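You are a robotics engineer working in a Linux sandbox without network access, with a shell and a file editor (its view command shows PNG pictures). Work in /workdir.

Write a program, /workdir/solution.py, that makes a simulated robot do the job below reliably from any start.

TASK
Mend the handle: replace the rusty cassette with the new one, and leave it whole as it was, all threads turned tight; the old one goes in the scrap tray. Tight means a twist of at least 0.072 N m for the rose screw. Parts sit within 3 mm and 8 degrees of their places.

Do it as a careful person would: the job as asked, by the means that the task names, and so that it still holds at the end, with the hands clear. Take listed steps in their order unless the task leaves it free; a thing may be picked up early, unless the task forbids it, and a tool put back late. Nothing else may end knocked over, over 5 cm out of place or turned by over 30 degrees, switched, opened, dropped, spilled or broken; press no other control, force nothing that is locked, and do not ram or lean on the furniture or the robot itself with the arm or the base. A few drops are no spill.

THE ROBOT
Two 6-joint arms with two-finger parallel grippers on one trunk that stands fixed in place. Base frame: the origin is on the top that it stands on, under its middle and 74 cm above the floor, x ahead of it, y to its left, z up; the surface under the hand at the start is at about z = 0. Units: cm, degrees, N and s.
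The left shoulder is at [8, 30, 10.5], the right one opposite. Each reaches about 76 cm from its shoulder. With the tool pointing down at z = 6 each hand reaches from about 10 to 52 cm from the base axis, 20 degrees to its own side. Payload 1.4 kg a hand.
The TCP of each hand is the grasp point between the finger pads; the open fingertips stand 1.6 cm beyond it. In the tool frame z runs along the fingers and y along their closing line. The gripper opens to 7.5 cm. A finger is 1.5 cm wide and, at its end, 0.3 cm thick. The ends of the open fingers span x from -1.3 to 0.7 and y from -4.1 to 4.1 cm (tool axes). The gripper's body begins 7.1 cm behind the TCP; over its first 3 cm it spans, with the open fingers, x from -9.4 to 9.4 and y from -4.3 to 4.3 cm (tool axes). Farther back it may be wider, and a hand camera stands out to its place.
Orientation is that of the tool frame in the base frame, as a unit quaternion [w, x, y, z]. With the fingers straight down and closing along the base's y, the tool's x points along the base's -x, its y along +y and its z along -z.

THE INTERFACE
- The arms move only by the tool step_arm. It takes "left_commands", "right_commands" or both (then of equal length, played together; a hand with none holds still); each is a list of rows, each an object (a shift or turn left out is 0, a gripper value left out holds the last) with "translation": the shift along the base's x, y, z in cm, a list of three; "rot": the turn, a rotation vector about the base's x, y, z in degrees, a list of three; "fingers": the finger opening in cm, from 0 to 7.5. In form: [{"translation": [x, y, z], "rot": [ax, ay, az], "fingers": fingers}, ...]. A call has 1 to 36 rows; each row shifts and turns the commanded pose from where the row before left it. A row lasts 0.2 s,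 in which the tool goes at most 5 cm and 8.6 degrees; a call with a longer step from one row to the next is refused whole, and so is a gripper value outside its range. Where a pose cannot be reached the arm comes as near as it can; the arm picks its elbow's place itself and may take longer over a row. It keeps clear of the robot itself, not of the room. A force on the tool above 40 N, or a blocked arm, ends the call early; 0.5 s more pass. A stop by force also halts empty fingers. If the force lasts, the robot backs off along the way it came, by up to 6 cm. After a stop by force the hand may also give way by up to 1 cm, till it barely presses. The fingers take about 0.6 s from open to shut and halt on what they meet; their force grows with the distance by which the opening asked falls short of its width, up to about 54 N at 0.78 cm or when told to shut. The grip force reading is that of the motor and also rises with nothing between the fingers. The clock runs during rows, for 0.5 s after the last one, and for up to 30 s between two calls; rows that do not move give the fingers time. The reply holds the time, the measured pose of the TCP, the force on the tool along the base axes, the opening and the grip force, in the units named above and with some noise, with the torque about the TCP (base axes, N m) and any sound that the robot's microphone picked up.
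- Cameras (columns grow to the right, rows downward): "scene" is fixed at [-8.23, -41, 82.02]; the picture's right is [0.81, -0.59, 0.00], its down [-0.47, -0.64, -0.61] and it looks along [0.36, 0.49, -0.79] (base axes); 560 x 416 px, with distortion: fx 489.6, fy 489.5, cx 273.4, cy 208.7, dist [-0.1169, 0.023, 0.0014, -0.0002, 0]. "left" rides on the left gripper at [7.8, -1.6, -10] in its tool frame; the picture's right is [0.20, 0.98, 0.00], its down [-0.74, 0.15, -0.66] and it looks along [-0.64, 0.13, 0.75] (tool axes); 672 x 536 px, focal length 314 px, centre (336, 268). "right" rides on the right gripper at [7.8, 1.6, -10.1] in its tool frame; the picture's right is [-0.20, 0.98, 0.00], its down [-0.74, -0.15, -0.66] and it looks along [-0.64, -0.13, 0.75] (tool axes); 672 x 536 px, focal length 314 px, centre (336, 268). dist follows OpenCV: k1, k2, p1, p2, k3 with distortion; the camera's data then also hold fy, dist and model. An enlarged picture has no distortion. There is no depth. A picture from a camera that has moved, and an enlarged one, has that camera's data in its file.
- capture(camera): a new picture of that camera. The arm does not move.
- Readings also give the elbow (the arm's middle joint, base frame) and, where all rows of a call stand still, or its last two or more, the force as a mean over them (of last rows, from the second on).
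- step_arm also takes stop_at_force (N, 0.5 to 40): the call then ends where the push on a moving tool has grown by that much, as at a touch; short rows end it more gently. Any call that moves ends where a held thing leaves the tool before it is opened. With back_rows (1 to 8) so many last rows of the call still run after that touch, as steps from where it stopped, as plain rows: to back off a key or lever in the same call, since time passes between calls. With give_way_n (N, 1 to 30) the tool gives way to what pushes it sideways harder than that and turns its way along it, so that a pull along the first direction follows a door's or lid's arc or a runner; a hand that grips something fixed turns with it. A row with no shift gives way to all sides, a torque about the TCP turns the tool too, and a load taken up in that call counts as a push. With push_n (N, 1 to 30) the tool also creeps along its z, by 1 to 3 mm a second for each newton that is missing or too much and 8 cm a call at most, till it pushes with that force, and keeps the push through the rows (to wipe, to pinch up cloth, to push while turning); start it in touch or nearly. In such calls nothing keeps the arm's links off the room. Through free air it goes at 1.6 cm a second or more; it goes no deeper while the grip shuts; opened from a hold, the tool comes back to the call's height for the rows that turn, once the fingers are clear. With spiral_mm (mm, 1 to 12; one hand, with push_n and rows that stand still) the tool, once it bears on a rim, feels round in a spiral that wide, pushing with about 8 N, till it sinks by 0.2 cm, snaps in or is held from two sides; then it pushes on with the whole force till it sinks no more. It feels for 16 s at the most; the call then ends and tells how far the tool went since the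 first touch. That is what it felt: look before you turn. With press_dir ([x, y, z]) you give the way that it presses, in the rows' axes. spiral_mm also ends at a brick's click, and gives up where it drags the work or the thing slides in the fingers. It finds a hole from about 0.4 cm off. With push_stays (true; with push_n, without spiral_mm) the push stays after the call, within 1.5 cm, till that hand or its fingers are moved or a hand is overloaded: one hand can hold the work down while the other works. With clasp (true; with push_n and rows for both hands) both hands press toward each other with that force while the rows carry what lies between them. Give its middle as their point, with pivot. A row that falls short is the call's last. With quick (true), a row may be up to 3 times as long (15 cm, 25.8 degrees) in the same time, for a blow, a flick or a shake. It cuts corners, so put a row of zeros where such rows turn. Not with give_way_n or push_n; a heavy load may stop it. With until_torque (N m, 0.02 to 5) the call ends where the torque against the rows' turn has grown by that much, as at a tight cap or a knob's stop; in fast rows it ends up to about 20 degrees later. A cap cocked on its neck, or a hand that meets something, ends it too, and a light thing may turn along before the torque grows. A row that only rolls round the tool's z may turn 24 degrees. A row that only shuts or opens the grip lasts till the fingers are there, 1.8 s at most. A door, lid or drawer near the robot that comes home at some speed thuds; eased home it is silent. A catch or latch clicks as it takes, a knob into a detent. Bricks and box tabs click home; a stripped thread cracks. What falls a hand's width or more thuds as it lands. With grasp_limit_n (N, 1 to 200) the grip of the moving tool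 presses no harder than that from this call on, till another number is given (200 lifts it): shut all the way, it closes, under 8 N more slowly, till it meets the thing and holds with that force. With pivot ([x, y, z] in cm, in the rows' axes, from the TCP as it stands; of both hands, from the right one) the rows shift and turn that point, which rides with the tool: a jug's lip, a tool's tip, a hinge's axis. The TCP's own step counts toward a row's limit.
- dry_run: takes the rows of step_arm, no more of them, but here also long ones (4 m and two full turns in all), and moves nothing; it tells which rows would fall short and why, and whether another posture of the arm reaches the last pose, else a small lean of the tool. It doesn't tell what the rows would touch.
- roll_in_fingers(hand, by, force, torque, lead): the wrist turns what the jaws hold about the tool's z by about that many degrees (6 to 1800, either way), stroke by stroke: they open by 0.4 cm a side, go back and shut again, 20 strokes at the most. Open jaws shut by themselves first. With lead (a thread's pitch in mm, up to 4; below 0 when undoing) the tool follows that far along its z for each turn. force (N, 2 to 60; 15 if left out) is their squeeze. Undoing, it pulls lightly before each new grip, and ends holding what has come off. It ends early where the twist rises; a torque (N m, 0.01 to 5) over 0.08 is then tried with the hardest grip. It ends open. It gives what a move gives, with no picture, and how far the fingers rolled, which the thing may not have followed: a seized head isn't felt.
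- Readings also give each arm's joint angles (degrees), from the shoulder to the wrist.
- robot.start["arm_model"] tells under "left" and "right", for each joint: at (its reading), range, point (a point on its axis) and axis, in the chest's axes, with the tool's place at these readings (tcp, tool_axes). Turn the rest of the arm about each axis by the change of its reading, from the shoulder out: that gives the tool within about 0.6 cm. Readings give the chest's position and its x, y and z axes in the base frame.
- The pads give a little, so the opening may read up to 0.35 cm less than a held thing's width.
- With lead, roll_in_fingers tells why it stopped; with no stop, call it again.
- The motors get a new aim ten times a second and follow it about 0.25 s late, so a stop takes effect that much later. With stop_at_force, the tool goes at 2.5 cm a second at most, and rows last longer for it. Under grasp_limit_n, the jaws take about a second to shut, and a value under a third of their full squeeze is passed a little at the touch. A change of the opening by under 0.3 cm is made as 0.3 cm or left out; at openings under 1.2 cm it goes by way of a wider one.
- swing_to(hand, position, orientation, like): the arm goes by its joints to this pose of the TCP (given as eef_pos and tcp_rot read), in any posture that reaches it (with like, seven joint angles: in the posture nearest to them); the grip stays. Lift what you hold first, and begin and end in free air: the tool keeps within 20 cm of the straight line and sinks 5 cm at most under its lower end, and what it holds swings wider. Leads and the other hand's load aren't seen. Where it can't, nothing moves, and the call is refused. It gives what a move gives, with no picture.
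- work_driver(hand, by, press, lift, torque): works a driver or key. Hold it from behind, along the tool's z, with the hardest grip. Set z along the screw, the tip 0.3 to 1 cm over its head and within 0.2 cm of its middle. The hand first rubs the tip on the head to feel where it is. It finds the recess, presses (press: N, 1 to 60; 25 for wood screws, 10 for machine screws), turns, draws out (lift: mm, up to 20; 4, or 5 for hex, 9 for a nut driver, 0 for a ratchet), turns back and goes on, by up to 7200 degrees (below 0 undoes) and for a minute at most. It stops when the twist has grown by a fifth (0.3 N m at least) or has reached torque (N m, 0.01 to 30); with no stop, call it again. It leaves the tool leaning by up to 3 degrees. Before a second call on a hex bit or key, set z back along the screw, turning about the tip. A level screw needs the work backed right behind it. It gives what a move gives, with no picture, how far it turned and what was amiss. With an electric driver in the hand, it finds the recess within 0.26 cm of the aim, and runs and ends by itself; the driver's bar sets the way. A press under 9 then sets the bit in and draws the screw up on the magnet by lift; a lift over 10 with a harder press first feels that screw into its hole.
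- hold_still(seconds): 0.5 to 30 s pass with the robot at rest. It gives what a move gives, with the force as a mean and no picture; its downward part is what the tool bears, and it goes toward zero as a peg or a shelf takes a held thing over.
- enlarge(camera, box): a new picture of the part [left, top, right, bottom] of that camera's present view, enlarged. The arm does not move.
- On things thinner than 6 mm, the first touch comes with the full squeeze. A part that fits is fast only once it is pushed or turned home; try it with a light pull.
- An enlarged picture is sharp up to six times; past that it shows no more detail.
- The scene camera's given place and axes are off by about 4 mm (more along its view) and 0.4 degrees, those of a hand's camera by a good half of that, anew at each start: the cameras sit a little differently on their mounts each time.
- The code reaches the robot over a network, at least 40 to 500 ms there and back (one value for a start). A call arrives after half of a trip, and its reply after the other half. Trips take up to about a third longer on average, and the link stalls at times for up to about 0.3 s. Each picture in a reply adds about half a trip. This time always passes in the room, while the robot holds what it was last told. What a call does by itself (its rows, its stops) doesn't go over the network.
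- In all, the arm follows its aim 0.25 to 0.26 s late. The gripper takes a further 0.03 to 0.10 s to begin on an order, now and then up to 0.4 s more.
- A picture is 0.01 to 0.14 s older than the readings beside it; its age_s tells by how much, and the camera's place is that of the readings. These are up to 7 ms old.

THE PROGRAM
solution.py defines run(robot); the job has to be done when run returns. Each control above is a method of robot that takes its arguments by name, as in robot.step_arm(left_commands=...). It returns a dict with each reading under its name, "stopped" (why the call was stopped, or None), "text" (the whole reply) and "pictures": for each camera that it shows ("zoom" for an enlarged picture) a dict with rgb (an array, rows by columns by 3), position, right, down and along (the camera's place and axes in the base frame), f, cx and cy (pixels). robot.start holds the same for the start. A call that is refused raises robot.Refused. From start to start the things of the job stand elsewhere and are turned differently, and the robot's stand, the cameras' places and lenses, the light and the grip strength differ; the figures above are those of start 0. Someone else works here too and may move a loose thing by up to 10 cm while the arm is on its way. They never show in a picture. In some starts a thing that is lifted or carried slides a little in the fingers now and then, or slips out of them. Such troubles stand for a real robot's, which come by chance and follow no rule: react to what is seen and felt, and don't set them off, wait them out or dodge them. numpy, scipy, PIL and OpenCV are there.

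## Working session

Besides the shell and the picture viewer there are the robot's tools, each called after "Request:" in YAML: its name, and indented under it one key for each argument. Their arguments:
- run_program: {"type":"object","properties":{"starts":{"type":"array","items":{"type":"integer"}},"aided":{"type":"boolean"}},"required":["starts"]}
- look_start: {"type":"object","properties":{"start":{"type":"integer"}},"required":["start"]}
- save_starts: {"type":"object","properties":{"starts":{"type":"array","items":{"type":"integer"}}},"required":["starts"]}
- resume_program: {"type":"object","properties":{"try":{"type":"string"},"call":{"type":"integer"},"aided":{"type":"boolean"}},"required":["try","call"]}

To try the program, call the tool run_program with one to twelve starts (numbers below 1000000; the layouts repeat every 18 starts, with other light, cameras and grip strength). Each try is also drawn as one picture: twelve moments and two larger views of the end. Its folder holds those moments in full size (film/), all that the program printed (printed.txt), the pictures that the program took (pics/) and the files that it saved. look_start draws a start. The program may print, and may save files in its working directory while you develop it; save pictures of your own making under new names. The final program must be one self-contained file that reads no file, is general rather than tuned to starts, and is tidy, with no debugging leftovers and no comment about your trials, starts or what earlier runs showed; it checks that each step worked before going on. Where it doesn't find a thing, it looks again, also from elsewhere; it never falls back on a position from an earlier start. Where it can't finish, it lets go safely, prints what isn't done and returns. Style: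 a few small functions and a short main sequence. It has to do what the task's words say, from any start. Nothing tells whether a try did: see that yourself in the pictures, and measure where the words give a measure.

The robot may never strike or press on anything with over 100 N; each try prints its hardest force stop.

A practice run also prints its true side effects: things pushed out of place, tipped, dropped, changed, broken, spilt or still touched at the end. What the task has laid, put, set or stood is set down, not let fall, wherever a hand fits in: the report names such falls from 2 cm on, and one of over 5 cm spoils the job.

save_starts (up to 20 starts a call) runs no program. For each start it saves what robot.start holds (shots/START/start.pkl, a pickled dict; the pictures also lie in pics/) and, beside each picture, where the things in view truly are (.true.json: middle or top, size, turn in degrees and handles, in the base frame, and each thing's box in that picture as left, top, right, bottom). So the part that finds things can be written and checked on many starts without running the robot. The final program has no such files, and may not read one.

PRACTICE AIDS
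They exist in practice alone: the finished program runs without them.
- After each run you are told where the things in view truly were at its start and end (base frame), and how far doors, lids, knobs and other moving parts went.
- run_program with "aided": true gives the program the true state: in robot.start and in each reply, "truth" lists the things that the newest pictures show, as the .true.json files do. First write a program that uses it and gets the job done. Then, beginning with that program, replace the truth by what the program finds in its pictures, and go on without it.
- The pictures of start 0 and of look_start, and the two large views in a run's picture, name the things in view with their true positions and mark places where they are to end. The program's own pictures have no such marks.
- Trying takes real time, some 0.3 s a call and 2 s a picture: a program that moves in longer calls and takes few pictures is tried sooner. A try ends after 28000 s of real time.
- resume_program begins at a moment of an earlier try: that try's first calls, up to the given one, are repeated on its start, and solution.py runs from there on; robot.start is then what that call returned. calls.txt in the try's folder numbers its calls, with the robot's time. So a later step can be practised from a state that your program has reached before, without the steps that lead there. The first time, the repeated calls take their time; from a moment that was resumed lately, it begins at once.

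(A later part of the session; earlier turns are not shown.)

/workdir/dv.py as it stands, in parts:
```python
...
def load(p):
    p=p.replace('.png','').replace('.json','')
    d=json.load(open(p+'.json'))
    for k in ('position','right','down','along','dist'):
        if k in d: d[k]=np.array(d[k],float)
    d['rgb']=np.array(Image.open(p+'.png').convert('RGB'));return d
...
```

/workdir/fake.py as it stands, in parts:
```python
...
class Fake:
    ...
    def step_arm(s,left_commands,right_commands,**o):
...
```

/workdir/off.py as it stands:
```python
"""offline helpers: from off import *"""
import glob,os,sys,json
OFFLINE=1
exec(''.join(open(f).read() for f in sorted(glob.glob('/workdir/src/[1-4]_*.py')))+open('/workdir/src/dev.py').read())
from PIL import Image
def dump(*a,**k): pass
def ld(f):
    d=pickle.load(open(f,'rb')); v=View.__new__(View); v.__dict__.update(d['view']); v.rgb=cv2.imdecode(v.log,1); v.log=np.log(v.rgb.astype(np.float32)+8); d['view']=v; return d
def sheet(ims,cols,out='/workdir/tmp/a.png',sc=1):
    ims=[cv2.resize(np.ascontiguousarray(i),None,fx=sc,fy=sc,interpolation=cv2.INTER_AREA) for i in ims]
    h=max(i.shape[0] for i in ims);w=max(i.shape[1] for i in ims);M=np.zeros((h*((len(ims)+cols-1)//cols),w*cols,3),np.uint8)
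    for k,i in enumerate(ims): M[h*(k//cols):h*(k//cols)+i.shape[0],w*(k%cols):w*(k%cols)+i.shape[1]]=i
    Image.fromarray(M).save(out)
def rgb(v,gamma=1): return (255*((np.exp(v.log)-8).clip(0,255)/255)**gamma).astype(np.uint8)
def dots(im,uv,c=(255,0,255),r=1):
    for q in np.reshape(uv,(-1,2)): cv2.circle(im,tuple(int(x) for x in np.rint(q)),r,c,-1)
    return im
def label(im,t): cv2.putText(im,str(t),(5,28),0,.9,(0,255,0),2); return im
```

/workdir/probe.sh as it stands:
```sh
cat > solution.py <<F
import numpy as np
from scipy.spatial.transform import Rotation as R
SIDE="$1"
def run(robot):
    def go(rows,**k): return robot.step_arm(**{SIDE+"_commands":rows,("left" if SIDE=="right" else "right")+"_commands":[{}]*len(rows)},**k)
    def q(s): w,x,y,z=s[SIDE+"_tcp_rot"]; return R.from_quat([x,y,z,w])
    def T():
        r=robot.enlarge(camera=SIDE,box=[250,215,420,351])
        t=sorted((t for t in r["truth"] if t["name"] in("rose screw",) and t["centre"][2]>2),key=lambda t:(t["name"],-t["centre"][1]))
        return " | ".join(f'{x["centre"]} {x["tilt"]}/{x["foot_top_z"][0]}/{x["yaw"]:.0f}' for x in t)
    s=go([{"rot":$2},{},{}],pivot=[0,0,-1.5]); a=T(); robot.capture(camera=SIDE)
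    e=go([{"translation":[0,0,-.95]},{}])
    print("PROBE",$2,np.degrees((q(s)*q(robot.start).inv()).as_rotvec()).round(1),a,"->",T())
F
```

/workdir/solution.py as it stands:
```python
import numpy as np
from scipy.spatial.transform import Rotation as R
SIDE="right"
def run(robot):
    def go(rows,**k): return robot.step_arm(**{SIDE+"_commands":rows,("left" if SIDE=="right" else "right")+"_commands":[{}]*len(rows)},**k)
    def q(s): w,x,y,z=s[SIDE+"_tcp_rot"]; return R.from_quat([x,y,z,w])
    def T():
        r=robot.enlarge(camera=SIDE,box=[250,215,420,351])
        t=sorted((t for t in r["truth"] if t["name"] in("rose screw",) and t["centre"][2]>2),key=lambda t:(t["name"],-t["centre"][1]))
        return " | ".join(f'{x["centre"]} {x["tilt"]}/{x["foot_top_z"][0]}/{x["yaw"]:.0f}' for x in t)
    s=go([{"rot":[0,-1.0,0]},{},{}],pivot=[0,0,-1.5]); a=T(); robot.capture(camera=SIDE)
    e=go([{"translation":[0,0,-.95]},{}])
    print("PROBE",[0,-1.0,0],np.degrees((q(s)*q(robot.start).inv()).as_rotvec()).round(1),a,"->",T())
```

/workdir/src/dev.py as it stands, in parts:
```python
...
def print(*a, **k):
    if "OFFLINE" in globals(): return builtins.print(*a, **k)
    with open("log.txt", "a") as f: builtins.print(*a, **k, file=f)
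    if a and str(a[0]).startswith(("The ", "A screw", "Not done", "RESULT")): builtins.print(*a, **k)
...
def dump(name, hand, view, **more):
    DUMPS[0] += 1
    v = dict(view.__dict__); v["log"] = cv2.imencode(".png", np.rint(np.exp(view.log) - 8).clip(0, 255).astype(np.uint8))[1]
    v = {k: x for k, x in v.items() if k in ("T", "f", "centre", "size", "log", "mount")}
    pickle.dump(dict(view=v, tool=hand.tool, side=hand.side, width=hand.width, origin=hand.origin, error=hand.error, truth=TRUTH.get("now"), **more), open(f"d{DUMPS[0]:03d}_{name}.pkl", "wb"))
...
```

```bash
cd /workdir; cat src/2_shape.py; cat ins4.py; sed -n 300,335p runs/060_start234/calls.txt | cut -c1-260
```

```text
# ---------------------------------------------------------------- shapes

def ring(radius, z, y=0, count=48):
    a = np.arange(count) * 2 * np.pi / count
    return np.c_[radius * np.cos(a), y + radius * np.sin(a), z + 0 * a]


def drum(*profile):
    return np.concatenate([ring(radius, z) for radius, z in profile])


def square(side, z):
    return apply(flat(0, 0, z, 45), ring(side / 2 ** .5, 0, count=4))


def bar(half, bottom, top, length, bevel):
    return np.r_[grid([-half, half], [0, length - bevel], [bottom + bevel, top - bevel]),
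                 grid([bevel - half, half - bevel], [0, length - bevel], [bottom, top]),
                 grid([bevel - half, half - bevel], [length], [bottom + bevel, top - bevel])]


def along(loops, step=.1):
    """Points at even steps along closed lines, and the line's direction at each."""
    points, directions = [], []
    for loop in loops:
        sides = np.roll(loop, -1, 0) - loop
        ends = np.cumsum(norm(sides, axis=1))
        at = np.arange(step / 2, ends[-1], step)
        side = np.searchsorted(ends, at)
        directions.append(unit(sides[side]))
        points.append(loop[side] + sides[side] - (ends[side] - at)[:, None] * directions[-1])
    return np.concatenate(points), np.concatenate(directions)


def outline(view, T, bodies):
    """The outline of convex bodies at T as the view shows it, in their own frame."""
    pixels = [view.project(apply(T, body)).astype(np.float32) for body in bodies]
    hulls = [cv2.convexHull(each, returnPoints=False).ravel() for each in pixels]
    parts = []
    for body, hull in zip(bodies, hulls):
        points, directions = along([body[hull]])
        free = [all(cv2.pointPolygonTest(each[other], tuple(pixel), True) < 1 for each, other in zip(pixels, hulls))
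                for pixel in view.project(apply(T, points))]
        parts.append((points[free], directions[free]))
    return tuple(map(np.concatenate, zip(*parts)))


def slopes(view, sigma):
    """The colours' gradients as complex numbers, in units of the picture's grain."""
    down_, right = np.gradient(view.blurred(sigma), axis=(0, 1))
    slope = right + 1j * down_
    return slope / (3 * np.median(norm(slope[::4, ::4], axis=-1)) + .003)


def sample_complex(image, pixels):
    return sample(image.real, pixels) + 1j * sample(image.imag, pixels)


def normals(view, points, directions):
    return unit(view.project(points + .01 * directions) - view.project(points)) @ [1j, -1]


def on_edges(view, T, lines, places, blur):
    """For each of the places in the frame T, how well the lines run along edges there, up to 1."""
    slope = slopes(view, 1.5)
    field = ndimage.gaussian_filter((slope ** 2).sum(-1) / (norm(slope, axis=-1) ** 2 + 1), blur)
    points, ahead = (apply(T, placed(each, places)) for each in (lines[0], lines[0] + lines[1]))
    pixels = view.project(points)
    score = (sample_complex(field, pixels) / normals(view, points, ahead - points) ** 2).real
    return (score * view.shows(pixels)).mean(1)


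def peaks(places, score, apart, least):
    """Up to three of the places that score best and lie apart, as poses."""
    for _ in range(3):
        if score.max() > least:
            best = places[score.argmax()]
            peaks.score = score.max()  #DEV
            yield flat(*best)
            score = np.where(norm(places[:, :2] - best[:2], axis=1) < apart, -1, score)


def matches(view, T, lines, places, blur, least=-1):
    """The poses near T at which the lines run best along edges."""
    score = on_edges(view, T, lines, places, blur * view.scale(T[:3, 3]))
    return (T @ place for place in peaks(places, score, .25, least))


def nearest_edges(view, slope, points, directions, reach):
    """For each point of a line: whether an edge runs near it, its pixel, and the way to its brighter side."""
    normal, offsets = normals(view, points, directions), np.arange(-reach - 1, reach + 2)
    across = np.c_[normal.real, normal.imag]
    pixels = view.project(points)[:, None] + offsets[:, None] * across[:, None]
    turned = sample_complex(slope, pixels) / normal[:, None, None]
    strength, sideways = norm(turned.real, axis=-1), norm(turned.imag, axis=-1)
    crests = ((strength >= np.roll(strength, 1, 1)) & (strength >= np.roll(strength, -1, 1)) & (strength > .7)
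              & (sideways < .5 * strength) & (abs(offsets) <= reach) & view.shows(pixels))
    each, peak = np.arange(len(points)), np.argmax(crests * np.log1p(strength) / (1 + (offsets / reach) ** 2), 1)
    before, at, after = (strength[each, peak + i] for i in (-1, 0, 1))
    shift = np.clip((before - after) / 2 / np.minimum(before - 2 * at + after, -1e-6), -1, 1)
    brighter = np.sign(turned.real[each, peak].sum(-1))
    return crests[each, peak], pixels[each, peak] + shift[:, None] * across, brighter[:, None] * across


def fit_edges(view, T, lines_at, doubt):
    """Fits a pose near T, and how far light bleeds over edges. Gives it and the share of the lines seen."""
    slope, x, doubt = slopes(view, 1.2), np.zeros(7), np.r_[doubt, 1]
    for reach in (8, 5, 3, 2):
        now = T @ nudge(x)
        points, directions = lines_at(now)
        seen, edge, across = nearest_edges(view, slope, apply(now, points), directions @ now[:3, :3].T, reach)

        def misfit(x):
            return ((view.project(apply(T @ nudge(x), points)) - edge) * across).sum(1)[seen] - x[6]

        for _ in range(2):
            weight = 1 / (1 + (3 * misfit(x) / reach) ** 2)
            x = least_squares(lambda x: np.r_[weight * misfit(x) / 2.5, x / doubt], x, method="lm", ftol=1e-3).x
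    fit_edges.x = x  #DEV
    return T @ nudge(x), np.sum(abs(misfit(x)) < 1.5) / len(points)


@dataclass(eq=False)
class Part:
    """A thing whose frame T lies at the middle of its underside, and has no yaw when it is mounted."""
    name: str
    colours: tuple          # the least and most logarithms of red and blue over green, and of green over the picture's
    radius: float
    height: float
    seat: float = 0         # the height of its underside when mounted
    tip: float = 0          # the fingertips' height over its underside when it is held
    box: tuple = (0, 0, 0, 0)   # seen from above, it reaches its radius beyond this rectangle
    bodies: tuple = ()      # convex clouds of points
    marks: tuple = ()       # closed lines on its top
    period: int = 180       # it is the same after this turn
    turns: tuple = (0,)     # the yaws at which it is sought
    yaws: tuple = tuple(range(-180, 180, 15))   # from where it can be gripped
    snaps: bool = False     # it is a push fit
    T: np.ndarray = None

    def mounted(self):
        return [flat(0, 0, self.seat, yaw) for yaw in range(0, 360, self.period)]

    def solid(self):
        return (self.T, *self.box, self.radius, self.T[2, 3] + max(self.height, 1.7))

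    def band(self, low, high, step):
        """Points at its top's height that lie between low and high beyond its outline."""
        x0, x1, y0, y1 = np.add(self.box, np.array([-1, 1, -1, 1]) * (self.radius + high))
        points = grid(*(np.linspace(a, b, int((b - a) / step) + 2) for a, b in ((x0, x1), (y0, y1))), [self.height])
        beyond = outside(points, *self.box) - self.radius
        return points[(beyond >= low) & (beyond <= high + .01)]

    def lines(self, view, T, marks=None):
        lines = [outline(view, T, self.bodies)] + [along([mark]) for mark in self.marks[:marks]]
        return tuple(map(np.concatenate, zip(*lines)))

    def fits(self, view, T, reach, turn, count):
        """So many poses, at most reach and turn from T, that fit its edges, each with the share that it explains."""
        if self.marks and on_spindle(T) and T[2, 3] < SPINDLE_TOP - .8:
            turn = 0    # the spindle holds its yaw, and hides the hole that tells it
        shifts, doubt = np.linspace(-reach, reach, 2 * int(reach / .12) + 1), np.array([.5, .5, .4, 4, 4, 6 if turn else .01])
        lines = [each[::3] for each in self.lines(view, T, marks=1 if turn > 15 else None)]
        places = grid(shifts, shifts, [0], range(-12, 13, 2) if any(self.box) else [0])
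        for T in islice(matches(view, T, lines, places, .08), count):
            if self.marks:  # the first is round, and the others tell its yaw
                T, share = fit_edges(view, T, lambda T: self.lines(view, T, marks=1), doubt * [1, 1, 1, 1, 1, .01])
            if self.marks[1:]:
                T = next(matches(view, T, along(self.marks[1:]), grid([0], [0], [0], range(-turn, turn + 1, 2)), .03))
            if len(self.marks) != 1:
                T, share = fit_edges(view, T, lambda T: self.lines(view, T), doubt)
            yield T, share

    def measure(self, view, guesses, reach, turn):
        """Its pose by its edges, near one of the guesses, or None."""
        best, most = None, .42
        for T, share in chain.from_iterable(self.fits(view, T, reach, turn, 1 if i else 3) for i, T in enumerate(guesses)):
            if share > most + .05:
                best, most = T, share
            if most > .8:
                break
        self.share = most  #DEV
        return best

    def alike(self, view):
        """How like the part's colour each pixel is, up to 1."""
        image = view.blurred(.8)
        colours = np.dstack([image[..., [0, 2]] - image[..., 1:2], image[..., 1] - np.percentile(image[..., 1], 60)])
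        return np.exp(-norm((colours - np.clip(colours, *self.colours)) / [.1, .1, .2], axis=-1) ** 2).astype(np.float32)

    def likely(self, view, places):
        """The places at which the picture looks like the part, the best first."""
        alike, step = self.alike(view), 1.6 if self.box[0] else .8
        places = places[view.shows(view.project(places[:, :3])) & (unit(view.T[:3, 3] - places[:, :3])[:, 2] > .55)]
        within = mean_at(view, alike, self.band(-9, -.3, step), places, .3) if len(places) else np.zeros(0)
        places, within = places[within > .4], within[within > .4]
        if not len(places):
            return []
        score = within - mean_at(view, alike, self.band(.8, 1.9, step), places, .1)
        if not any(self.box):
            score += on_edges(view, np.eye(4), along([ring(self.radius, self.height)], .4), places, 2)
        return list(peaks(places, score, 2, .35))


class Tray(Part):
    def mounted(self):
        return []

    def measure(self, view, guesses, reach, turn):
        """Its pose by the ground over which its colour is seen both at the floor and at the rim, or None."""
        ground = grid(*[np.arange(-10, 10, .2)] * 2, [0], [0]) + [*guesses[0][:2, 3], 0, 0]
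        covered = mean_at(view, self.alike(view), grid([0], [0], [0, self.height]), ground, 0) > .75
        covered = ndimage.binary_opening(covered.reshape(100, 100), iterations=2).ravel()
        if covered.sum() < 1200:
            return None
        centre, sides, yaw = cv2.minAreaRect(ground[covered, :2].astype(np.float32))
        self.share = sides  #DEV
        if abs(np.sort(sides) - [10, 12]).max() < 2.5:
            return flat(*centre, 0, yaw + 90 * (sides[1] > sides[0]))


def screw_head(view, T):
    """Where in the frame T the top of a screw's head is; not a number if none is seen."""
    found = T
    for x, y, step in ((1.8, .5, .025), (.04, .04, .008)):
        places = grid(np.arange(-x, x, step), np.arange(-y, y, step), [0], [0])
        found = next(matches(view, found, along([ring(.29, 0), ring(.36, 0)], .06), places, .015, .4), None)
        if found is None:
            return np.full(3, np.nan)
    return (inv(T) @ found)[:3, 3]


def screw_heads(view, T, top):
    """How far each screw's head seems to be from its place in the frame T, with its top at that height."""
    return [screw_head(view, T @ pose([0, y, top])) for y in SCREWS]


def handle_parts():
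    brown = (.25, -1.5, -3), (.65, -.5, -1.05)
    cassette = dict(radius=2.44, height=1, seat=3.5, tip=.15, bodies=(drum((2.44, 0), (2.44, 1)),),
                    marks=(ring(2.44, 1), square(.86, 1), *(ring(.3, 1, y) for y in SCREWS)))
    corners = grid([-5.3, 5.3], [-4.3, 4.3], [0])
    return [
        Part("lever", brown, 1, 4, 6.1, 2, (0, 0, 0, 10), period=360, turns=range(0, 360, 10), yaws=(-90, 90), snaps=True,
             bodies=(drum((1.2, 0), (1.2, .3)), drum((1, 0), (1, 3.88), (.85, 4.03)), bar(.85, 2.85, 3.82, 11, .2))),
        Part("cover", brown, 2.84, 2.6, 3.5, .9, period=360, snaps=True,
             bodies=(drum((2.83, 0), (2.85, 2.25), (2.7, 2.6)),), marks=(ring(.68, 2.6),)),
        Part("plate", ((-.1, -.2, -.8), (.15, .1, -.15)), 2.5, .8, 4.5, .3,
             yaws=(*range(-45, 46, 15), *range(135, 226, 15)),
             bodies=(drum((2.5, 0), (2.5, .8)),), marks=(ring(2.5, .8), square(.86, .8))),
        Part("rusty cassette", ((.5, -1.2, -1.5), (1, -.5, -.2)), **cassette),
        Part("new cassette", ((-2, .15, -1.5), (-.25, 1, .5)), **cassette),
        Tray("tray", ((.9, -1.3, -3), (2.5, .3, 1)), .7, 2.2, box=(-5.3, 5.3, -4.3, 4.3), turns=range(0, 180, 10),
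             bodies=(np.concatenate([corner + drum((.7, 0), (.7, 2.2)) for corner in corners]),))]


def on_spindle(T):
    return norm(T[:2, 3]) < .6


def resting(part, origin, yaw=0):
    """The places (x, y, z, yaw) on the table and the door at which a part may lie."""
    step = .8 if any(part.box) else .35
    places = grid(np.arange(4, 58, step), np.arange(-54, 46, step), [0], np.add(part.turns, yaw)) - np.r_[origin, 0]
    places[outside(places, -7, 7, -6, 15) == 0, 2] = DOOR_TOP
    return places


import sys,glob,re
for d in sorted(glob.glob(f'runs/{sys.argv[1]}_*')):
    print(d[5:]); own=turn=drop='';n=0
    for l in open(d+'/log.txt'):
        if l.startswith('   own'): own=re.sub(r'\s+',' ',l[7:-1])
        if l.startswith('   turn'): turn=re.sub(r'\s+',' ',re.search(r'turn (\[.*?\])',l)[1])
        if l.startswith('truly') and own:
            t=eval(l[15:l.rindex(')]')+2]); s=t[2:]
            r='ok' if len(s)==2 and all(x[1]==0 and x[2]==3.3 for x in s) else ' '.join(f'{x[1]}/{x[2]}@{x[0][0]},{x[0][1]}' for x in s if x[1] or x[2]!=3.3)+(' LOST' if len(s)<2 else '')
            print('  ',own,turn,'->',r); own=''
            if len(s)<2 or max(x[1] for x in s)>60: break
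300 615.4 s enlarge
301 616.8 s step_arm
302 617.9 s step_arm
303 619.0 s step_arm
304 620.1 s step_arm
305 621.8 s step_arm
306 622.0 s enlarge
307 624.0 s step_arm
308 624.2 s capture
309 625.3 s step_arm
310 625.5 s enlarge
311 630.6 s step_arm
312 630.8 s capture
313 631.9 s step_arm
314 632.1 s enlarge
315 637.2 s step_arm
316 637.4 s capture
317 638.4 s step_arm
318 638.6 s enlarge
319 639.3 s capture
320 639.6 s enlarge
321 640.8 s step_arm
322 641.0 s capture
323 642.2 s step_arm
324 643.4 s step_arm
325 644.9 s step_arm
326 646.2 s step_arm
327 646.4 s enlarge
328 649.2 s step_arm
329 649.4 s capture
330 649.7 s enlarge
331 650.3 s enlarge
332 651.9 s step_arm
333 653.2 s step_arm
334 654.3 s step_arm
335 654.5 s capture
```

```bash
cd /workdir; ls runs/060_start234 | grep -v '^d[0-9]' | head -30; grep -n "own\|turn \|drop\|truly\|lowered" runs/060_start234/log.txt | sed -n 1,60p | cut -c1-250 | grep -A14 -m1 "own" ; sh probe.sh right "[0,0,0]"
```

```text
calls.txt
film
film.png
log.txt
pics
printed.txt
solution.py
start.pkl
step01.pkl
step02.pkl
step03.pkl
step04.pkl
step05.pkl
step06.pkl
step07.pkl
step08.pkl
step09.pkl
step10.pkl
step11.pkl
step12.pkl
165:   own [-0.02 -0.01] [ 0.01 -0.02] yaw -0.4 push [1. 1.] tilt [-0.57  0.9 ]
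166:   lowered [-0.3 -1.3  0.1] [-0.25 -0.23  0.1 ] [-0.32  0.59  0.25]
167:   turn 4 0.4 read [-0.25 -0.23  2.3 ] bend [-0.03 -0.06  0.02 -0.04 -0.07  0.04] turn [ 0.36 -0.52 -0.29] [-0.3 -1.3  0.1]
169:   own [-0.02 -0.01] [-0.   -0.02] yaw -0.3 push [1. 1.] tilt [-0.59  0.81]
170:   lowered [-1.   0.2  0.1] [-0.23 -0.25  0.14] [-0.29  0.29 -0.24]
171:   turn 4 0.4 read [-0.23 -0.25  1.74] bend [-0.06 -0.03  0.05 -0.03 -0.07  0.05] turn [ 0.32 -0.22  0.18] [-1.   0.2  0.1]
173:   own [-0.01  0.  ] [ 0.01 -0.02] yaw -0.3 push [1. 1.] tilt [-0.81  1.05]
174:   lowered [-0.9  0.8  0.1] [-0.26 -0.28  0.11] [ 0.17 -0.02 -0.15]
175:   turn 4 0.4 read [-0.26 -0.28  1.21] bend [-0.04 -0.04  0.04 -0.04 -0.07  0.  ] turn [-0.13  0.09  0.15] [-0.9  0.8  0.1]
177:drop           [([0.0, 0.0, 4.0], 0, 3.5, -90.0), ([0.0, 0.0, 6.1], 1, 5.7, -90.0), ([0.0, 1.8, 5.5], 1, 4.0, 7.0), ([0.0, -1.8, 5.5], 1, 4.0, -106.0)] [-0.9  0.8  1.3]
178:   lowered [-0.2  0.3  4.3] [-0.27 -0.28 -0.01] [ 0.16 -0.02 -0.05]
182:truly          [([0.0, 0.0, 4.0], 0, 3.5, -90.0), ([0.0, 0.0, 4.9], 0, 4.5, -90.0), ([-0.1, 1.7, 4.9], 11, 3.4, 9.0), ([0.0, -1.8, 4.7], 0, 3.3, -106.0)] [-0.6  0.5 -0.2]
189:   lowered [ 0.2 -0.9 -0.1] [-0.    0.07 -0.06] [ 0.03 -0.05 -0.02]
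195:   lowered [0.1 0.6 0. ] [ 0.01 -0.09  0.09] [-0.16 -0.04 -0.12]
201:   lowered [ 0.1 -0.8  0.4] [0.05 0.04 0.03] [-0.13  0.06  0.  ]
```

Request:
resume_program:
  try: "060_start234"
  call: 320
  aided: true

```text
start 234: the program ran to its end; ended at 643 s after 5 calls; force stops 0; side effects: handle plate is still touched; picture: runs/071_start234/film.png
truly, at the start (base frame, cm): rose cover middle [23.0, -12.5, 4.8], turned -90.0 degrees; door lever middle [23.0, -7.6, 8.1], turned -90.0 degrees; handle scrap top [33.6, 15.8, 0.4], turned -76.0 degrees; scrap tray middle [33.6, 15.8, 1.1], turned -76.0 degrees; door handle leaflet middle [54.1, 4.1, 13.3], turned -96.0 degrees; cross screwdriver middle [12.7, 7.0, 1.5], turned -109.0 degrees
truly, at the end (base frame, cm): new cassette middle [23.0, -12.5, 4.0], turned -90.0 degrees; rose plate middle [23.0, -12.5, 5.2], turned -90.0 degrees; rose screw middle [22.9, -10.8, 4.9], turned 8.0 degrees; rose screw middle [23.0, -14.3, 4.7], turned -106.0 degrees; rose cover middle [19.1, -5.5, 4.8], turned -60.0 degrees; door lever middle [17.4, -15.1, 2.8], turned -90.0 degrees; rusty cassette middle [32.4, 16.5, 0.9], turned -60.0 degrees; handle scrap top [33.6, 15.8, 0.4], turned -76.0 degrees; cross screwdriver middle [12.7, 7.0, 1.5], turned -109.0 degrees; scrap tray middle [33.6, 15.8, 1.1], turned -76.0 degrees; door handle leaflet middle [54.1, 4.1, 13.3], turned -96.0 degrees
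PROBE [0, 0, 0] [0. 0. 0.] [23.0, -10.7, 5.4] 1/4.0/7 | [23.0, -14.3, 5.5] 1/4.0/-106 -> [22.9, -10.8, 4.9] 8/3.4/8 | [23.0, -14.3, 4.7] 0/3.3/-106
```

```bash
cd /workdir; cat t24.py; cat t20.py; OMP_NUM_THREADS=1 python3 t24.py 060 | cut -c1-220
```

```text
import sys,glob,re
for d in sorted(glob.glob(f'runs/{sys.argv[1]}_*')):
    own=turn=''; prev=True
    for l in open(d+'/log.txt'):
        if l.startswith('   own'): own=re.sub(r'\s+',' ',l[7:-1]); own=own[:own.index('yaw')]+re.search(r'push (\[.*?\])',l)[1]
        if l.startswith('   turn'): turn=re.sub(r'\s+',' ',l[l.index('read'):-1]); turn=re.sub(r'turn \[.*?\]','',turn)
        if l.startswith('truly') and own:
            t=eval(l[15:l.rindex(')]')+2]); s=t[2:]
            ok=len(s)==2 and all(x[1]==0 and x[2]==3.3 for x in s)
            if prev: print('ok  ' if ok else 'MISS',d[-3:],own,turn)
            own=''; prev=ok
            if len(s)<2 or max(x[1] for x in s)>60: break
from off import *
import re
pl=handle_parts()[2]
def cam_fix(d):
    v,tool=d['view'],d['tool']; e=door_edges(v,10)
    f=least_squares(lambda x:np.r_[edge_misfit(pose(x[:3])@about(tool[:3,3],x[3:])@v.T,e),x/[.1,.1,.1,.4,.4,.4]],np.zeros(6),loss='soft_l1')
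    return pose(f.x[:3])@about(tool[:3,3],f.x[3:])
for run in sorted(glob.glob(f'runs/{sys.argv[1]}*')):
    print(run[5:]); L=open(run+'/log.txt').read().split('\n'); res=[]; drop=None
    for l in L:
        if l.startswith('drop'): drop=[x for x in eval(l[15:l.rindex(')]')+2])[2:]]
        if l.startswith('truly') and drop:
            s=eval(l[15:l.rindex(')]')+2])[2:]
            res.append(' '.join(f'{b[1]}/{b[2]}/{wrap(b[3]-a[3]):.0f}' for a,b in zip(drop,s))); drop=None
    for f,r in zip(sorted(glob.glob(f'{run}/d*_last.pkl')),res):
        n=int(os.path.basename(f)[1:4]); z=ld(glob.glob(f'{run}/d{n-1:03d}_*')[0]); d=ld(f); e=ld(glob.glob(f'{run}/d{n+1:03d}_*')[0])
        if z['found'] is None: print('  none',r); continue
        own=screw_heads(z['view'],z['found'],1.2); held=inv(z['tool'])@z['found']; out=[]
        for q in (d,e):
            R=(cam_fix(q)@q['tool']@held)[:3,:3]; yaw=wrap(yaw_of(pose(R=R)),180)
            c=d['push']*.04*(1-abs(yaw)/6)
            out.append(np.ravel([(c+R@(o+[0,y,-2.1]))[:2]-[0,y*np.sign(R[1,1])] for o,y in zip(own,SCREWS)]))
        print(f'  {n:3d}',d['push'][:2].astype(int),round(yaw_of(d['tool'])),out[0],out[1],r)
ok   224 [-0.03 -0.02] [-0.03 -0.04] [1. 1.] read [-0.28 -0.18 1.14] bend [ 0.01 -0. -0.01 0.07 -0.09 0.01]  [ 0.2 -1.4 1.2]
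ok   224 [ 0.01 -0.03] [-0.04 -0.02] [-1. -1.] read [0.12 0.24 1.1 ] bend [ 0.06 0.07 -0.23 0.28 -0.13 0.17]  [1.5 0.1 0.5]
ok   224 [0.06 0.02] [-0. 0.02] [-1. -1.] read [0.13 0.26 1.26] bend [ 0.07 0.05 -0.17 0.22 -0.16 0.13]  [-0.6 0.9 -0.5]
ok   224 [-0.01 -0.05] [-0.03 -0.06] [-1. -1.] read [0.13 0.25 1.37] bend [ 0.07 0.05 -0.17 0.25 -0.16 0.15]  [ 0.8 0.9 -0.4]
MISS 225 [ 0.01 -0.03] [-0.04 -0.08] [1. 1.] read [-0.24 -0.31 1.31] bend [-0.06 -0. 0.04 0.06 0.06 0.1 ]  [-1.4 0.5 -0.7]
ok   226 [ 0.02 -0.04] [-0.03 -0.01] [1. 1.] read [-0.26 -0.17 1.29] bend [-0.01 -0.12 0.01 -0.03 0.02 0.02]  [ 1.1 -0.1 -0.7]
ok   226 [-0. -0.06] [-0.07 -0.06] [-1. -1.] read [0.25 0.22 1.23] bend [ 0.06 0.05 -0.01 0.09 -0.18 -0.06]  [ 0.9 -0.1 1. ]
ok   227 [-0.02 -0.01] [-0.04 0. ] [-1. -1.] read [0.14 0.2 1.04] bend [ 0.07 0.04 -0.14 0.18 -0.12 0.19]  [ 1.1 2.2 -0.1]
MISS 227 [0.01 0. ] [0.01 0.01] [1. 1.] read [-0.22 -0.3 1.11] bend [-0.04 -0.03 0.02 0.01 0.01 0.05]  [-1.3 0.5 -0.8]
ok   227 [0.06 0.04] [-0.05 0.05] [1. 1.] read [-0.28 -0.26 1.24] bend [-0.04 -0.02 0.02 -0.04 -0.03 -0.01]  [0.7 0.2 1. ]
MISS 227 [ 0.1 -0.01] [0.01 0.01] [ 1. -1.] read [-0.26 0.26 1.14] bend [-0.04 0.03 0.05 0.23 0.03 0.03]  [-0.9 1.5 -0.3]
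ok   228 [-0.03 -0.03] [-0.03 -0.06] [1. 1.] read [-0.3 -0.22 1.25] bend [ 0. -0.09 0.04 -0.06 -0.02 -0.18]  [-0.5 -2.2 -0.4]
MISS 228 [-0.02 -0.02] [-0.08 -0.01] [1. 1.] read [-0.3 -0.29 1.17] bend [-0.01 -0.05 0.02 -0.06 0.02 0.18]  [ 0.6 -0.7 0.5]
ok   229 [-0.02 0. ] [ 0.02 -0.03] [1. 1.] read [-0.27 -0.26 1.39] bend [ 0.03 -0.05 0.04 0. -0.02 0.02]  [-0.7 -0.2 0.3]
ok   229 [-0.03 -0.01] [-0.01 -0.02] [1. 1.] read [-0.3 -0.26 1.18] bend [-0.01 -0.06 0.05 -0.08 -0.01 -0.03]  [-0.5 -0.2 -0.1]
MISS 229 [0.22 0.08] [-0.03 -0.05] [-1. -1.] read [0.26 0.32 1.08] bend [ 0.09 0.01 -0.01 0.11 -0.28 -0.16]  [-0.7 0.4 0. ]
ok   229 [ 0.09 -0.01] [-0.12 0. ] [1. 1.] read [-0.28 -0.26 1.12] bend [-0.03 -0.1 0.02 -0.12 -0.02 -0.03]  [-0.8 0.7 0.1]
ok   230 [-0.03 -0.06] [0.05 0.12] [-1. -1.] read [0.26 0.2 1.06] bend [-0.01 0.12 0.01 0.17 -0.16 0.1 ]  [0.1 1.1 0.1]
ok   230 [-0.02 -0.01] [-0.05 0. ] [1. 1.] read [-0.38 -0.16 1.29] bend [ 0.04 -0.12 0.04 -0.08 -0.07 -0.18]  [ 0.3 0.2 -0.3]
ok   230 [-0.01 -0.03] [-0.07 -0.02] [1. 1.] read [-0.32 -0.28 1.15] bend [-0. -0.04 0.02 -0.07 -0.05 0.04]  [-0.1 0.3 -0.2]
MISS 231 [-0. 0.02] [-0.01 0.01] [1. 1.] read [-0.24 -0.26 1.31] bend [-0.13 -0.08 0.04 -0.1 0.07 -0.1 ]  [-1.5 -1.1 1.3]
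ok   231 [-0.09 -0.04] [ 0.07 -0.03] [1. 1.] read [-0.25 -0.26 1.29] bend [-0.07 -0.09 0.01 -0.09 0.1 -0.1 ]  [-0.3 -0.6 0.8]
ok   231 [-0.09 -0.03] [ 0.06 -0.02] [1. 1.] read [-0.2 -0.22 1.3 ] bend [-0.07 -0.09 0.05 -0.11 0.08 -0.07]  [-0.5 -0.6 0.4]
ok   231 [-0.09 -0.05] [ 0.07 -0.03] [1. 1.] read [-0.26 -0.26 1.22] bend [-0.03 -0.11 0.02 -0.09 0.07 -0.04]  [ 0.7 -1.1 -0.1]
ok   232 [ 0.01 -0.1 ] [-0.03 -0.07] [1. 1.] read [-0.22 -0.24 1.32] bend [-0.11 -0.08 0.03 -0.18 0.01 -0.08]  [-2. -0.1 0.9]
ok   232 [-0.04 -0.01] [-0.04 -0.02] [1. 1.] read [-0.16 -0.22 1.23] bend [-0.13 -0.11 0.05 -0.15 0.03 -0.13]  [-1.9 -0.4 -0.7]
ok   232 [-0.01 -0.02] [-0.04 -0.02] [1. 1.] read [-0.18 -0.19 1.23] bend [-0.11 -0.12 0.06 -0.19 -0.01 -0.11]  [-1.7 -1.1 -1.3]
ok   232 [-0.03 -0.04] [ 0.02 -0.03] [1. 1.] read [-0.21 -0.23 1.31] bend [-0.07 -0.06 0.04 -0.18 -0.08 -0.06]  [-1.1 -0.8 -1.2]
MISS 233 [-0.02 -0.02] [-0.03 -0.02] [ 1. -1.] read [-0.24 0.25 1.04] bend [-0.03 0.05 0. 0.28 0.08 0.14]  [-0.5 1.4 0.7]
ok   233 [0.01 0.03] [-0.08 -0.07] [1. 1.] read [-0.34 -0.26 1.28] bend [ 0.02 -0.11 0.03 0.02 0.01 -0.14]  [ 0.3 -0.4 0.7]
MISS 233 [ 0.03 -0.07] [-0.05 -0.06] [1. 1.] read [-0.29 -0.29 1.12] bend [-0.02 -0.05 0.03 -0.08 0. 0.14]  [-0.2 -0.3 -0.5]
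ok   233 [-0. 0.01] [-0.1 0.04] [ 1. -1.] read [-0.25 0.26 0.98] bend [-0.03 0.06 -0. 0.2 0.14 0.07]  [ 0.1 1.8 -0.7]
MISS 234 [-0.01 0. ] [ 0.01 -0.02] [1. 1.] read [-0.26 -0.28 1.21] bend [-0.04 -0.04 0.04 -0.04 -0.07 0. ]  [-0.9 0.8 0.1]
ok   235 [-0.03 -0.01] [-0.03 -0.04] [1. 1.] read [-0.2 -0.22 1.18] bend [-0.07 -0.05 0.03 -0.11 0.03 -0.01]  [-2. -0.7 1. ]
ok   235 [-0.05 0. ] [-0.03 -0.02] [1. 1.] read [-0.18 -0.21 1.24] bend [-0.09 -0.05 0.05 -0.11 0.03 -0.04]  [-0.3 -0.3 0. ]
ok   235 [-0.05 -0.02] [ 0.02 -0.05] [1. 1.] read [-0.2 -0.19 1.19] bend [-0.07 -0.07 0.04 -0.13 0. -0.03]  [-1.6 -0.6 0.5]
ok   235 [-0.07 0. ] [0.02 0.01] [ 1. -1.] read [-0.32 0.34 1.18] bend [ 0.01 0.04 -0.02 0.1 -0.01 -0.03]  [ 0. -0.3 0.5]
```

```bash
cd /workdir; cat > t25.py <<'E'
import sys,glob,re,pickle,json
out={}
for d in sorted(glob.glob(f'runs/{sys.argv[1]}_*')):
    C=[l.split() for l in open(d+'/calls.txt')]
    names=[c[3] for c in C]
    calls=[(int(C[i+2][0]),float(C[i+2][1])) for i in range(len(C)-4) if names[i:i+5]==['enlarge','capture','enlarge','step_arm','capture'] and names[i-1]=='step_arm' and names[i-2]=='capture']
    lasts=[pickle.load(open(f,'rb')) for f in sorted(glob.glob(d+'/d*_last.pkl'))]
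    res=[];drop=False
    for l in open(d+'/log.txt'):
        if l.startswith('drop'):
            if drop: res.append('?')
            drop=True
        if l.startswith('truly') and drop:
            s=eval(l[15:l.rindex(')]')+2])[2:]; drop=False
            res.append('ok' if len(s)==2 and all(x[1]==0 and x[2]==3.3 for x in s) else 'MISS')
    print(d[5:],len(calls),len(lasts),' '.join(f'{c[0]}:{r}' for c,r in zip(calls,res)))
    for c,p in zip(calls,lasts): out[f'{c[1]:.1f}']=(p['side'],p['push'][:2].tolist())
json.dump(out,open('tmp/land.json','w'))
E
python3 t25.py 060
```

```text
060_start224 4 4 297:ok 362:ok 432:ok 495:ok
060_start225 2 2 435:MISS
060_start226 2 2 343:ok 412:ok
060_start227 11 11 299:ok 367:MISS 420:MISS 473:MISS 526:MISS 578:MISS 633:ok 700:ok 766:MISS 821:MISS 874:ok
060_start228 2 2 303:ok 366:MISS
060_start229 9 9 340:ok 404:ok 473:MISS 526:MISS 578:MISS 632:MISS 682:MISS 736:ok 799:ok
060_start230 5 5 327:ok 392:ok 456:ok 546:?
060_start231 5 5 344:MISS 400:ok 465:ok 529:ok 595:ok
060_start232 4 4 363:ok 428:ok 494:ok 563:ok
060_start233 11 11 377:MISS 431:MISS 486:ok 555:ok 622:MISS 675:? 705:MISS 761:MISS 816:MISS 868:ok 936:ok
060_start234 2 2 320:MISS 385:MISS
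060_start235 4 4 343:ok 413:ok 483:ok 553:ok
```

```bash
cd /workdir; cat > probe2.sh <<'E'
cat > solution.py <<F
import numpy as np, json
from scipy.spatial.transform import Rotation as R
LAND=$(cat tmp/land.json)
def run(robot):
    SIDE,push=LAND[min(LAND,key=lambda k:abs(float(k)-robot.start["time_s"]))]
    def go(rows,**k): return robot.step_arm(**{SIDE+"_commands":rows,("left" if SIDE=="right" else "right")+"_commands":[{}]*len(rows)},**k)
    def q(s): w,x,y,z=s[SIDE+"_tcp_rot"]; return R.from_quat([x,y,z,w])
    def T():
        r=robot.enlarge(camera=SIDE,box=[250,215,420,351])
        t=sorted((t for t in r["truth"] if t["name"] in("rose screw",) and t["centre"][2]>2),key=lambda t:(t["name"],-t["centre"][1]))
        return " | ".join(f'{x["centre"]} {x["tilt"]}/{x["foot_top_z"][0]}/{x["yaw"]:.0f}' for x in t)
    a=T(); robot.capture(camera=SIDE)
    s=go([{"translation":[push[0]*$1,push[1]*$2,0]},{},{}]); T(); robot.capture(camera=SIDE)
    e=go([{"translation":[0,0,-.95]},{}])
    print("PROBE",SIDE,push,np.degrees((q(s)*q(robot.start).inv()).as_rotvec()).round(1),(np.array(s[SIDE+"_eef_pos"])-robot.start[SIDE+"_eef_pos"]).round(2),a,"->",T())
F
E
sh probe2.sh .45 .45
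```

```text
(no output)
```

Request:
resume_program:
  try: "060_start234"
  call: 320
  aided: true

```text
start 234: the program ran to its end; ended at 644 s after 7 calls; force stops 0; side effects: handle plate is still touched; picture: runs/072_start234/film.png
truly, at the start (base frame, cm): rose cover middle [23.0, -12.5, 4.8], turned -90.0 degrees; door lever middle [23.0, -7.6, 8.1], turned -90.0 degrees; handle scrap top [33.6, 15.8, 0.4], turned -76.0 degrees; scrap tray middle [33.6, 15.8, 1.1], turned -76.0 degrees; door handle leaflet middle [54.1, 4.1, 13.3], turned -96.0 degrees; cross screwdriver middle [12.7, 7.0, 1.5], turned -109.0 degrees
truly, at the end (base frame, cm): new cassette middle [23.0, -12.5, 4.0], turned -90.0 degrees; rose plate middle [23.0, -12.5, 5.3], turned -90.0 degrees; rose screw middle [22.9, -10.6, 4.9], turned 34.0 degrees; rose screw middle [22.9, -14.2, 4.9], turned -105.0 degrees; rose cover middle [19.1, -5.5, 4.8], turned -60.0 degrees; door lever middle [17.4, -15.1, 2.8], turned -90.0 degrees; rusty cassette middle [32.4, 16.5, 0.9], turned -60.0 degrees; handle scrap top [33.6, 15.8, 0.4], turned -76.0 degrees; cross screwdriver middle [12.7, 7.0, 1.5], turned -109.0 degrees; scrap tray middle [33.6, 15.8, 1.1], turned -76.0 degrees; door handle leaflet middle [54.1, 4.1, 13.3], turned -96.0 degrees
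PROBE right [1.0, 1.0] [-1.1  1.2  0.2] [0.03 0.08 0.03] [23.0, -10.7, 5.5] 1/4.0/7 | [23.0, -14.3, 5.5] 1/4.0/-106 -> [22.9, -10.6, 4.9] 8/3.4/34 | [22.9, -14.2, 4.9] 10/3.4/-105
```

Request:
resume_program:
  try: "060_start231"
  call: 344
  aided: true

```text
start 231: the program ran to its end; ended at 684 s after 7 calls; force stops 0; side effects: handle plate is still touched; picture: runs/073_start231/film.png
truly, at the start (base frame, cm): new cassette middle [33.9, -24.7, 0.5], turned -72.0 degrees; rose cover middle [28.0, -2.5, 4.8], turned -90.0 degrees; door lever middle [28.0, 2.4, 8.1], turned -90.0 degrees; handle scrap top [41.0, 29.5, 0.4], turned -63.0 degrees; scrap tray middle [41.0, 29.5, 1.1], turned -63.0 degrees; cross screwdriver middle [21.2, 32.2, 1.5], turned -122.0 degrees; door handle leaflet middle [57.2, -4.7, 13.3], turned -95.0 degrees
truly, at the end (base frame, cm): new cassette middle [28.0, -2.5, 4.0], turned -88.0 degrees; rose plate middle [28.0, -2.5, 5.3], turned -90.0 degrees; rose screw middle [28.1, -0.6, 4.9], turned -141.0 degrees; rose screw middle [28.0, -4.3, 4.7], turned 88.0 degrees; rose cover middle [28.1, 9.4, 4.8], turned -90.0 degrees; door lever middle [22.3, -5.4, 2.8], turned -90.0 degrees; rusty cassette middle [39.3, 30.0, 0.9], turned -30.0 degrees; handle scrap top [41.0, 29.5, 0.4], turned -63.0 degrees; door handle leaflet middle [57.2, -4.7, 13.3], turned -95.0 degrees; scrap tray middle [41.0, 29.5, 1.1], turned -63.0 degrees; cross screwdriver middle [21.2, 32.2, 1.5], turned -122.0 degrees
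PROBE left [1.0, 1.0] [-0.8  0.9  0.2] [0.1  0.09 0.09] [28.0, -0.7, 5.4] 2/3.9/-31 | [28.0, -4.3, 5.5] 2/4.0/-15 -> [28.1, -0.6, 4.9] 12/3.4/-141 | [28.0, -4.3, 4.7] 0/3.3/88
```

Request:
resume_program:
  try: "060_start233"
  call: 377
  aided: true

```text
start 233: the program ran to its end; ended at 670 s after 7 calls; force stops 0; side effects: handle plate is still touched; picture: runs/074_start233/film.png
truly, at the start (base frame, cm): new cassette middle [27.1, -38.9, 0.5], turned 119.0 degrees; rose cover middle [33.0, -17.5, 4.8], turned -90.0 degrees; door lever middle [33.0, -12.6, 8.1], turned -90.0 degrees; handle scrap top [50.7, 11.6, 0.4], turned -58.0 degrees; door handle leaflet middle [61.9, -22.7, 13.3], turned -106.0 degrees; scrap tray middle [50.7, 11.6, 1.1], turned -58.0 degrees; cross screwdriver middle [22.3, 1.5, 1.5], turned -106.0 degrees
truly, at the end (base frame, cm): new cassette middle [33.0, -17.5, 4.0], turned 88.0 degrees; rose plate middle [33.0, -17.5, 5.1], turned -90.0 degrees; rose screw middle [33.1, -15.6, 4.9], turned -22.0 degrees; rose screw middle [33.2, -19.4, 4.9], turned 19.0 degrees; rose cover middle [29.2, -10.5, 4.8], turned -61.0 degrees; door lever middle [27.5, -20.2, 2.8], turned -91.0 degrees; rusty cassette middle [49.4, 12.2, 0.9], turned -60.0 degrees; handle scrap top [50.7, 11.6, 0.4], turned -58.0 degrees; cross screwdriver middle [22.3, 1.5, 1.5], turned -106.0 degrees; door handle leaflet middle [61.9, -22.7, 13.3], turned -106.0 degrees; scrap tray middle [50.7, 11.6, 1.1], turned -58.0 degrees
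PROBE right [1.0, -1.0] [ 0.9  1.  -0.5] [ 0.07 -0.06  0.01] [33.0, -15.7, 5.3] 2/3.8/-26 | [33.0, -19.3, 5.2] 2/3.7/17 -> [33.1, -15.6, 4.9] 14/3.3/-22 | [33.2, -19.4, 4.9] 13/3.3/19
```

Request:
resume_program:
  try: "060_start227"
  call: 367
  aided: true

```text
start 227: the program ran to its end; ended at 643 s after 7 calls; force stops 0; side effects: handle plate is still touched; picture: runs/075_start227/film.png
truly, at the start (base frame, cm): new cassette middle [18.8, -15.7, 0.5], turned 123.0 degrees; rose cover middle [28.0, -2.5, 4.8], turned -90.0 degrees; door lever middle [28.0, 2.4, 8.1], turned -90.0 degrees; handle scrap top [36.3, 30.4, 0.4], turned -90.0 degrees; scrap tray middle [36.3, 30.4, 1.1], turned -90.0 degrees; cross screwdriver middle [20.8, 21.8, 1.5], turned -56.0 degrees; door handle leaflet middle [60.0, -3.4, 13.3], turned -94.0 degrees
truly, at the end (base frame, cm): new cassette middle [28.0, -2.5, 4.0], turned 90.0 degrees; rose plate middle [28.0, -2.5, 5.2], turned 90.0 degrees; rose screw middle [28.0, -4.3, 4.7], turned -126.0 degrees; rose screw middle [28.0, -0.7, 4.7], turned -165.0 degrees; rose cover middle [24.1, 4.5, 4.8], turned -86.0 degrees; door lever middle [33.8, -5.3, 2.8], turned -90.0 degrees; rusty cassette middle [34.7, 30.5, 0.9], turned -89.0 degrees; handle scrap top [36.3, 30.4, 0.4], turned -90.0 degrees; scrap tray middle [36.3, 30.4, 1.1], turned -90.0 degrees; cross screwdriver middle [20.8, 21.8, 1.5], turned -56.0 degrees; door handle leaflet middle [60.0, -3.4, 13.3], turned -94.0 degrees
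PROBE right [1.0, 1.0] [-1.  1. -0.] [ 0.09  0.02 -0.02] [28.0, -0.7, 5.4] 1/3.9/-171 | [28.0, -4.3, 5.4] 1/4.0/-152 -> [28.0, -0.7, 4.7] 0/3.3/-165 | [28.0, -4.3, 4.7] 0/3.3/-126
```

Request:
resume_program:
  try: "060_start228"
  call: 366
  aided: true

```text
start 228: the program ran to its end; ended at 606 s after 7 calls; force stops 0; side effects: handle plate is still touched; picture: runs/076_start228/film.png
truly, at the start (base frame, cm): new cassette middle [32.7, -25.4, 0.5], turned -123.0 degrees; rose cover middle [23.0, -22.5, 4.8], turned -90.0 degrees; door lever middle [23.0, -17.6, 8.1], turned -90.0 degrees; handle scrap top [33.5, 0.7, 0.4], turned -90.0 degrees; door handle leaflet middle [57.0, -5.0, 13.3], turned -84.0 degrees; scrap tray middle [33.5, 0.7, 1.1], turned -90.0 degrees; cross screwdriver middle [15.1, 4.8, 1.5], turned -84.0 degrees
truly, at the end (base frame, cm): new cassette middle [23.0, -22.5, 4.0], turned -90.0 degrees; rose plate middle [23.0, -22.5, 5.2], turned -89.0 degrees; rose screw middle [23.0, -20.7, 4.7], turned 3.0 degrees; rose screw middle [23.0, -24.3, 4.7], turned -73.0 degrees; rose cover middle [19.0, -15.6, 4.8], turned -60.0 degrees; door lever middle [17.2, -25.4, 2.8], turned -90.0 degrees; rusty cassette middle [33.1, -0.3, 0.9], turned -60.0 degrees; handle scrap top [33.5, 0.7, 0.4], turned -90.0 degrees; scrap tray middle [33.5, 0.7, 1.1], turned -90.0 degrees; cross screwdriver middle [15.1, 4.8, 1.5], turned -84.0 degrees; door handle leaflet middle [57.0, -5.0, 13.3], turned -84.0 degrees
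PROBE right [1.0, 1.0] [-0.5  1.1  0.1] [-0.01  0.14  0.04] [23.0, -20.7, 5.3] 1/3.9/4 | [23.0, -24.3, 5.4] 1/3.9/-66 -> [23.0, -20.7, 4.7] 0/3.3/3 | [23.0, -24.3, 4.7] 0/3.3/-73
```

Request:
resume_program:
  try: "060_start225"
  call: 435
  aided: true

```text
start 225: the program ran to its end; ended at 782 s after 7 calls; force stops 0; side effects: handle plate is still touched; picture: runs/077_start225/film.png
truly, at the start (base frame, cm): new cassette middle [31.0, -16.8, 0.5], turned 157.0 degrees; rose cover middle [33.0, -7.5, 4.8], turned -90.0 degrees; door lever middle [33.0, -2.6, 8.1], turned -90.0 degrees; handle scrap top [41.6, 19.9, 0.4], turned -116.0 degrees; scrap tray middle [41.6, 19.9, 1.1], turned -116.0 degrees; cross screwdriver middle [26.9, 26.5, 1.5], turned -66.0 degrees; door handle leaflet middle [61.3, 6.0, 13.3], turned -90.0 degrees
truly, at the end (base frame, cm): new cassette middle [33.0, -7.5, 4.0], turned -88.0 degrees; rose plate middle [33.0, -7.5, 5.2], turned -89.0 degrees; rose screw middle [33.0, -5.7, 4.7], turned -128.0 degrees; rose screw middle [32.9, -9.2, 4.9], turned -99.0 degrees; rose cover middle [29.0, -0.4, 4.8], turned -120.0 degrees; door lever middle [38.6, -10.2, 2.8], turned -91.0 degrees; rusty cassette middle [40.5, 20.3, 0.9], turned -60.0 degrees; handle scrap top [41.6, 19.9, 0.4], turned -116.0 degrees; cross screwdriver middle [26.9, 26.5, 1.5], turned -66.0 degrees; scrap tray middle [41.6, 19.9, 1.1], turned -116.0 degrees; door handle leaflet middle [61.3, 6.0, 13.3], turned -90.0 degrees
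PROBE right [1.0, 1.0] [-0.8  0.9 -0. ] [ 0.04  0.03 -0.13] [33.0, -5.7, 5.6] 1/4.2/-129 | [33.0, -9.3, 5.6] 1/4.1/-57 -> [33.0, -5.7, 4.7] 0/3.3/-128 | [32.9, -9.2, 4.9] 10/3.4/-99
```

```bash
cd /workdir
cat t23.py; cat off.py; cat mont.py
```

```text
from off import *
ims=[]
for run,k in [('234',0),('231',0),('227',1),('233',0),('235',0),('224',0)]:
    run='060_start'+run; f=sorted(glob.glob(f'runs/{run}/d*_last.pkl'))[k]
    n=int(os.path.basename(f)[1:4]); d=ld(glob.glob(f'runs/{run}/d{n-1:03d}_*')[0]); v=d['view']; T=d['found']; push=pickle.load(open(f,'rb'))['push']
    im=rgb(v,.7); c=v.project(apply(T,[0,0,1.2])).astype(int)
    crop=cv2.resize(im[max(c[1]-130,0):c[1]+110,max(c[0]-150,0):c[0]+150],None,fx=2,fy=2,interpolation=cv2.INTER_CUBIC)
    label(crop,f'{run[-3:]} {push[:2]} {yaw_of(d["tool"]):.0f}'); ims.append(crop)
sheet(ims,3)
"""offline helpers: from off import *"""
import glob,os,sys,json
OFFLINE=1
exec(''.join(open(f).read() for f in sorted(glob.glob('/workdir/src/[1-4]_*.py')))+open('/workdir/src/dev.py').read())
from PIL import Image
def dump(*a,**k): pass
def ld(f):
    d=pickle.load(open(f,'rb')); v=View.__new__(View); v.__dict__.update(d['view']); v.rgb=cv2.imdecode(v.log,1); v.log=np.log(v.rgb.astype(np.float32)+8); d['view']=v; return d
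def sheet(ims,cols,out='/workdir/tmp/a.png',sc=1):
    ims=[cv2.resize(np.ascontiguousarray(i),None,fx=sc,fy=sc,interpolation=cv2.INTER_AREA) for i in ims]
    h=max(i.shape[0] for i in ims);w=max(i.shape[1] for i in ims);M=np.zeros((h*((len(ims)+cols-1)//cols),w*cols,3),np.uint8)
    for k,i in enumerate(ims): M[h*(k//cols):h*(k//cols)+i.shape[0],w*(k%cols):w*(k%cols)+i.shape[1]]=i
    Image.fromarray(M).save(out)
def rgb(v,gamma=1): return (255*((np.exp(v.log)-8).clip(0,255)/255)**gamma).astype(np.uint8)
def dots(im,uv,c=(255,0,255),r=1):
    for q in np.reshape(uv,(-1,2)): cv2.circle(im,tuple(int(x) for x in np.rint(q)),r,c,-1)
    return im
def label(im,t): cv2.putText(im,str(t),(5,28),0,.9,(0,255,0),2); return im
import sys
from PIL import Image, ImageDraw
# usage: mont.py out cols scale files...
out,cols,sc=sys.argv[1],int(sys.argv[2]),float(sys.argv[3])
fs=sys.argv[4:]
ims=[Image.open(f).convert('RGB') for f in fs]
ims=[i.resize((int(i.width*sc),int(i.height*sc)),Image.LANCZOS) for i in ims]
w=max(i.width for i in ims);h=max(i.height for i in ims)
M=Image.new('RGB',(w*cols,h*((len(ims)+cols-1)//cols)))
for k,i in enumerate(ims):
    ImageDraw.Draw(i).text((3,3),'/'.join(fs[k].split('/')[-3::2]),fill=(255,0,255))
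    M.paste(i,(w*(k%cols),h*(k//cols)))
M.save(out)
```

```bash
cd /workdir; OMP_NUM_THREADS=1 python3 t23.py
```

```text
(no output)
```

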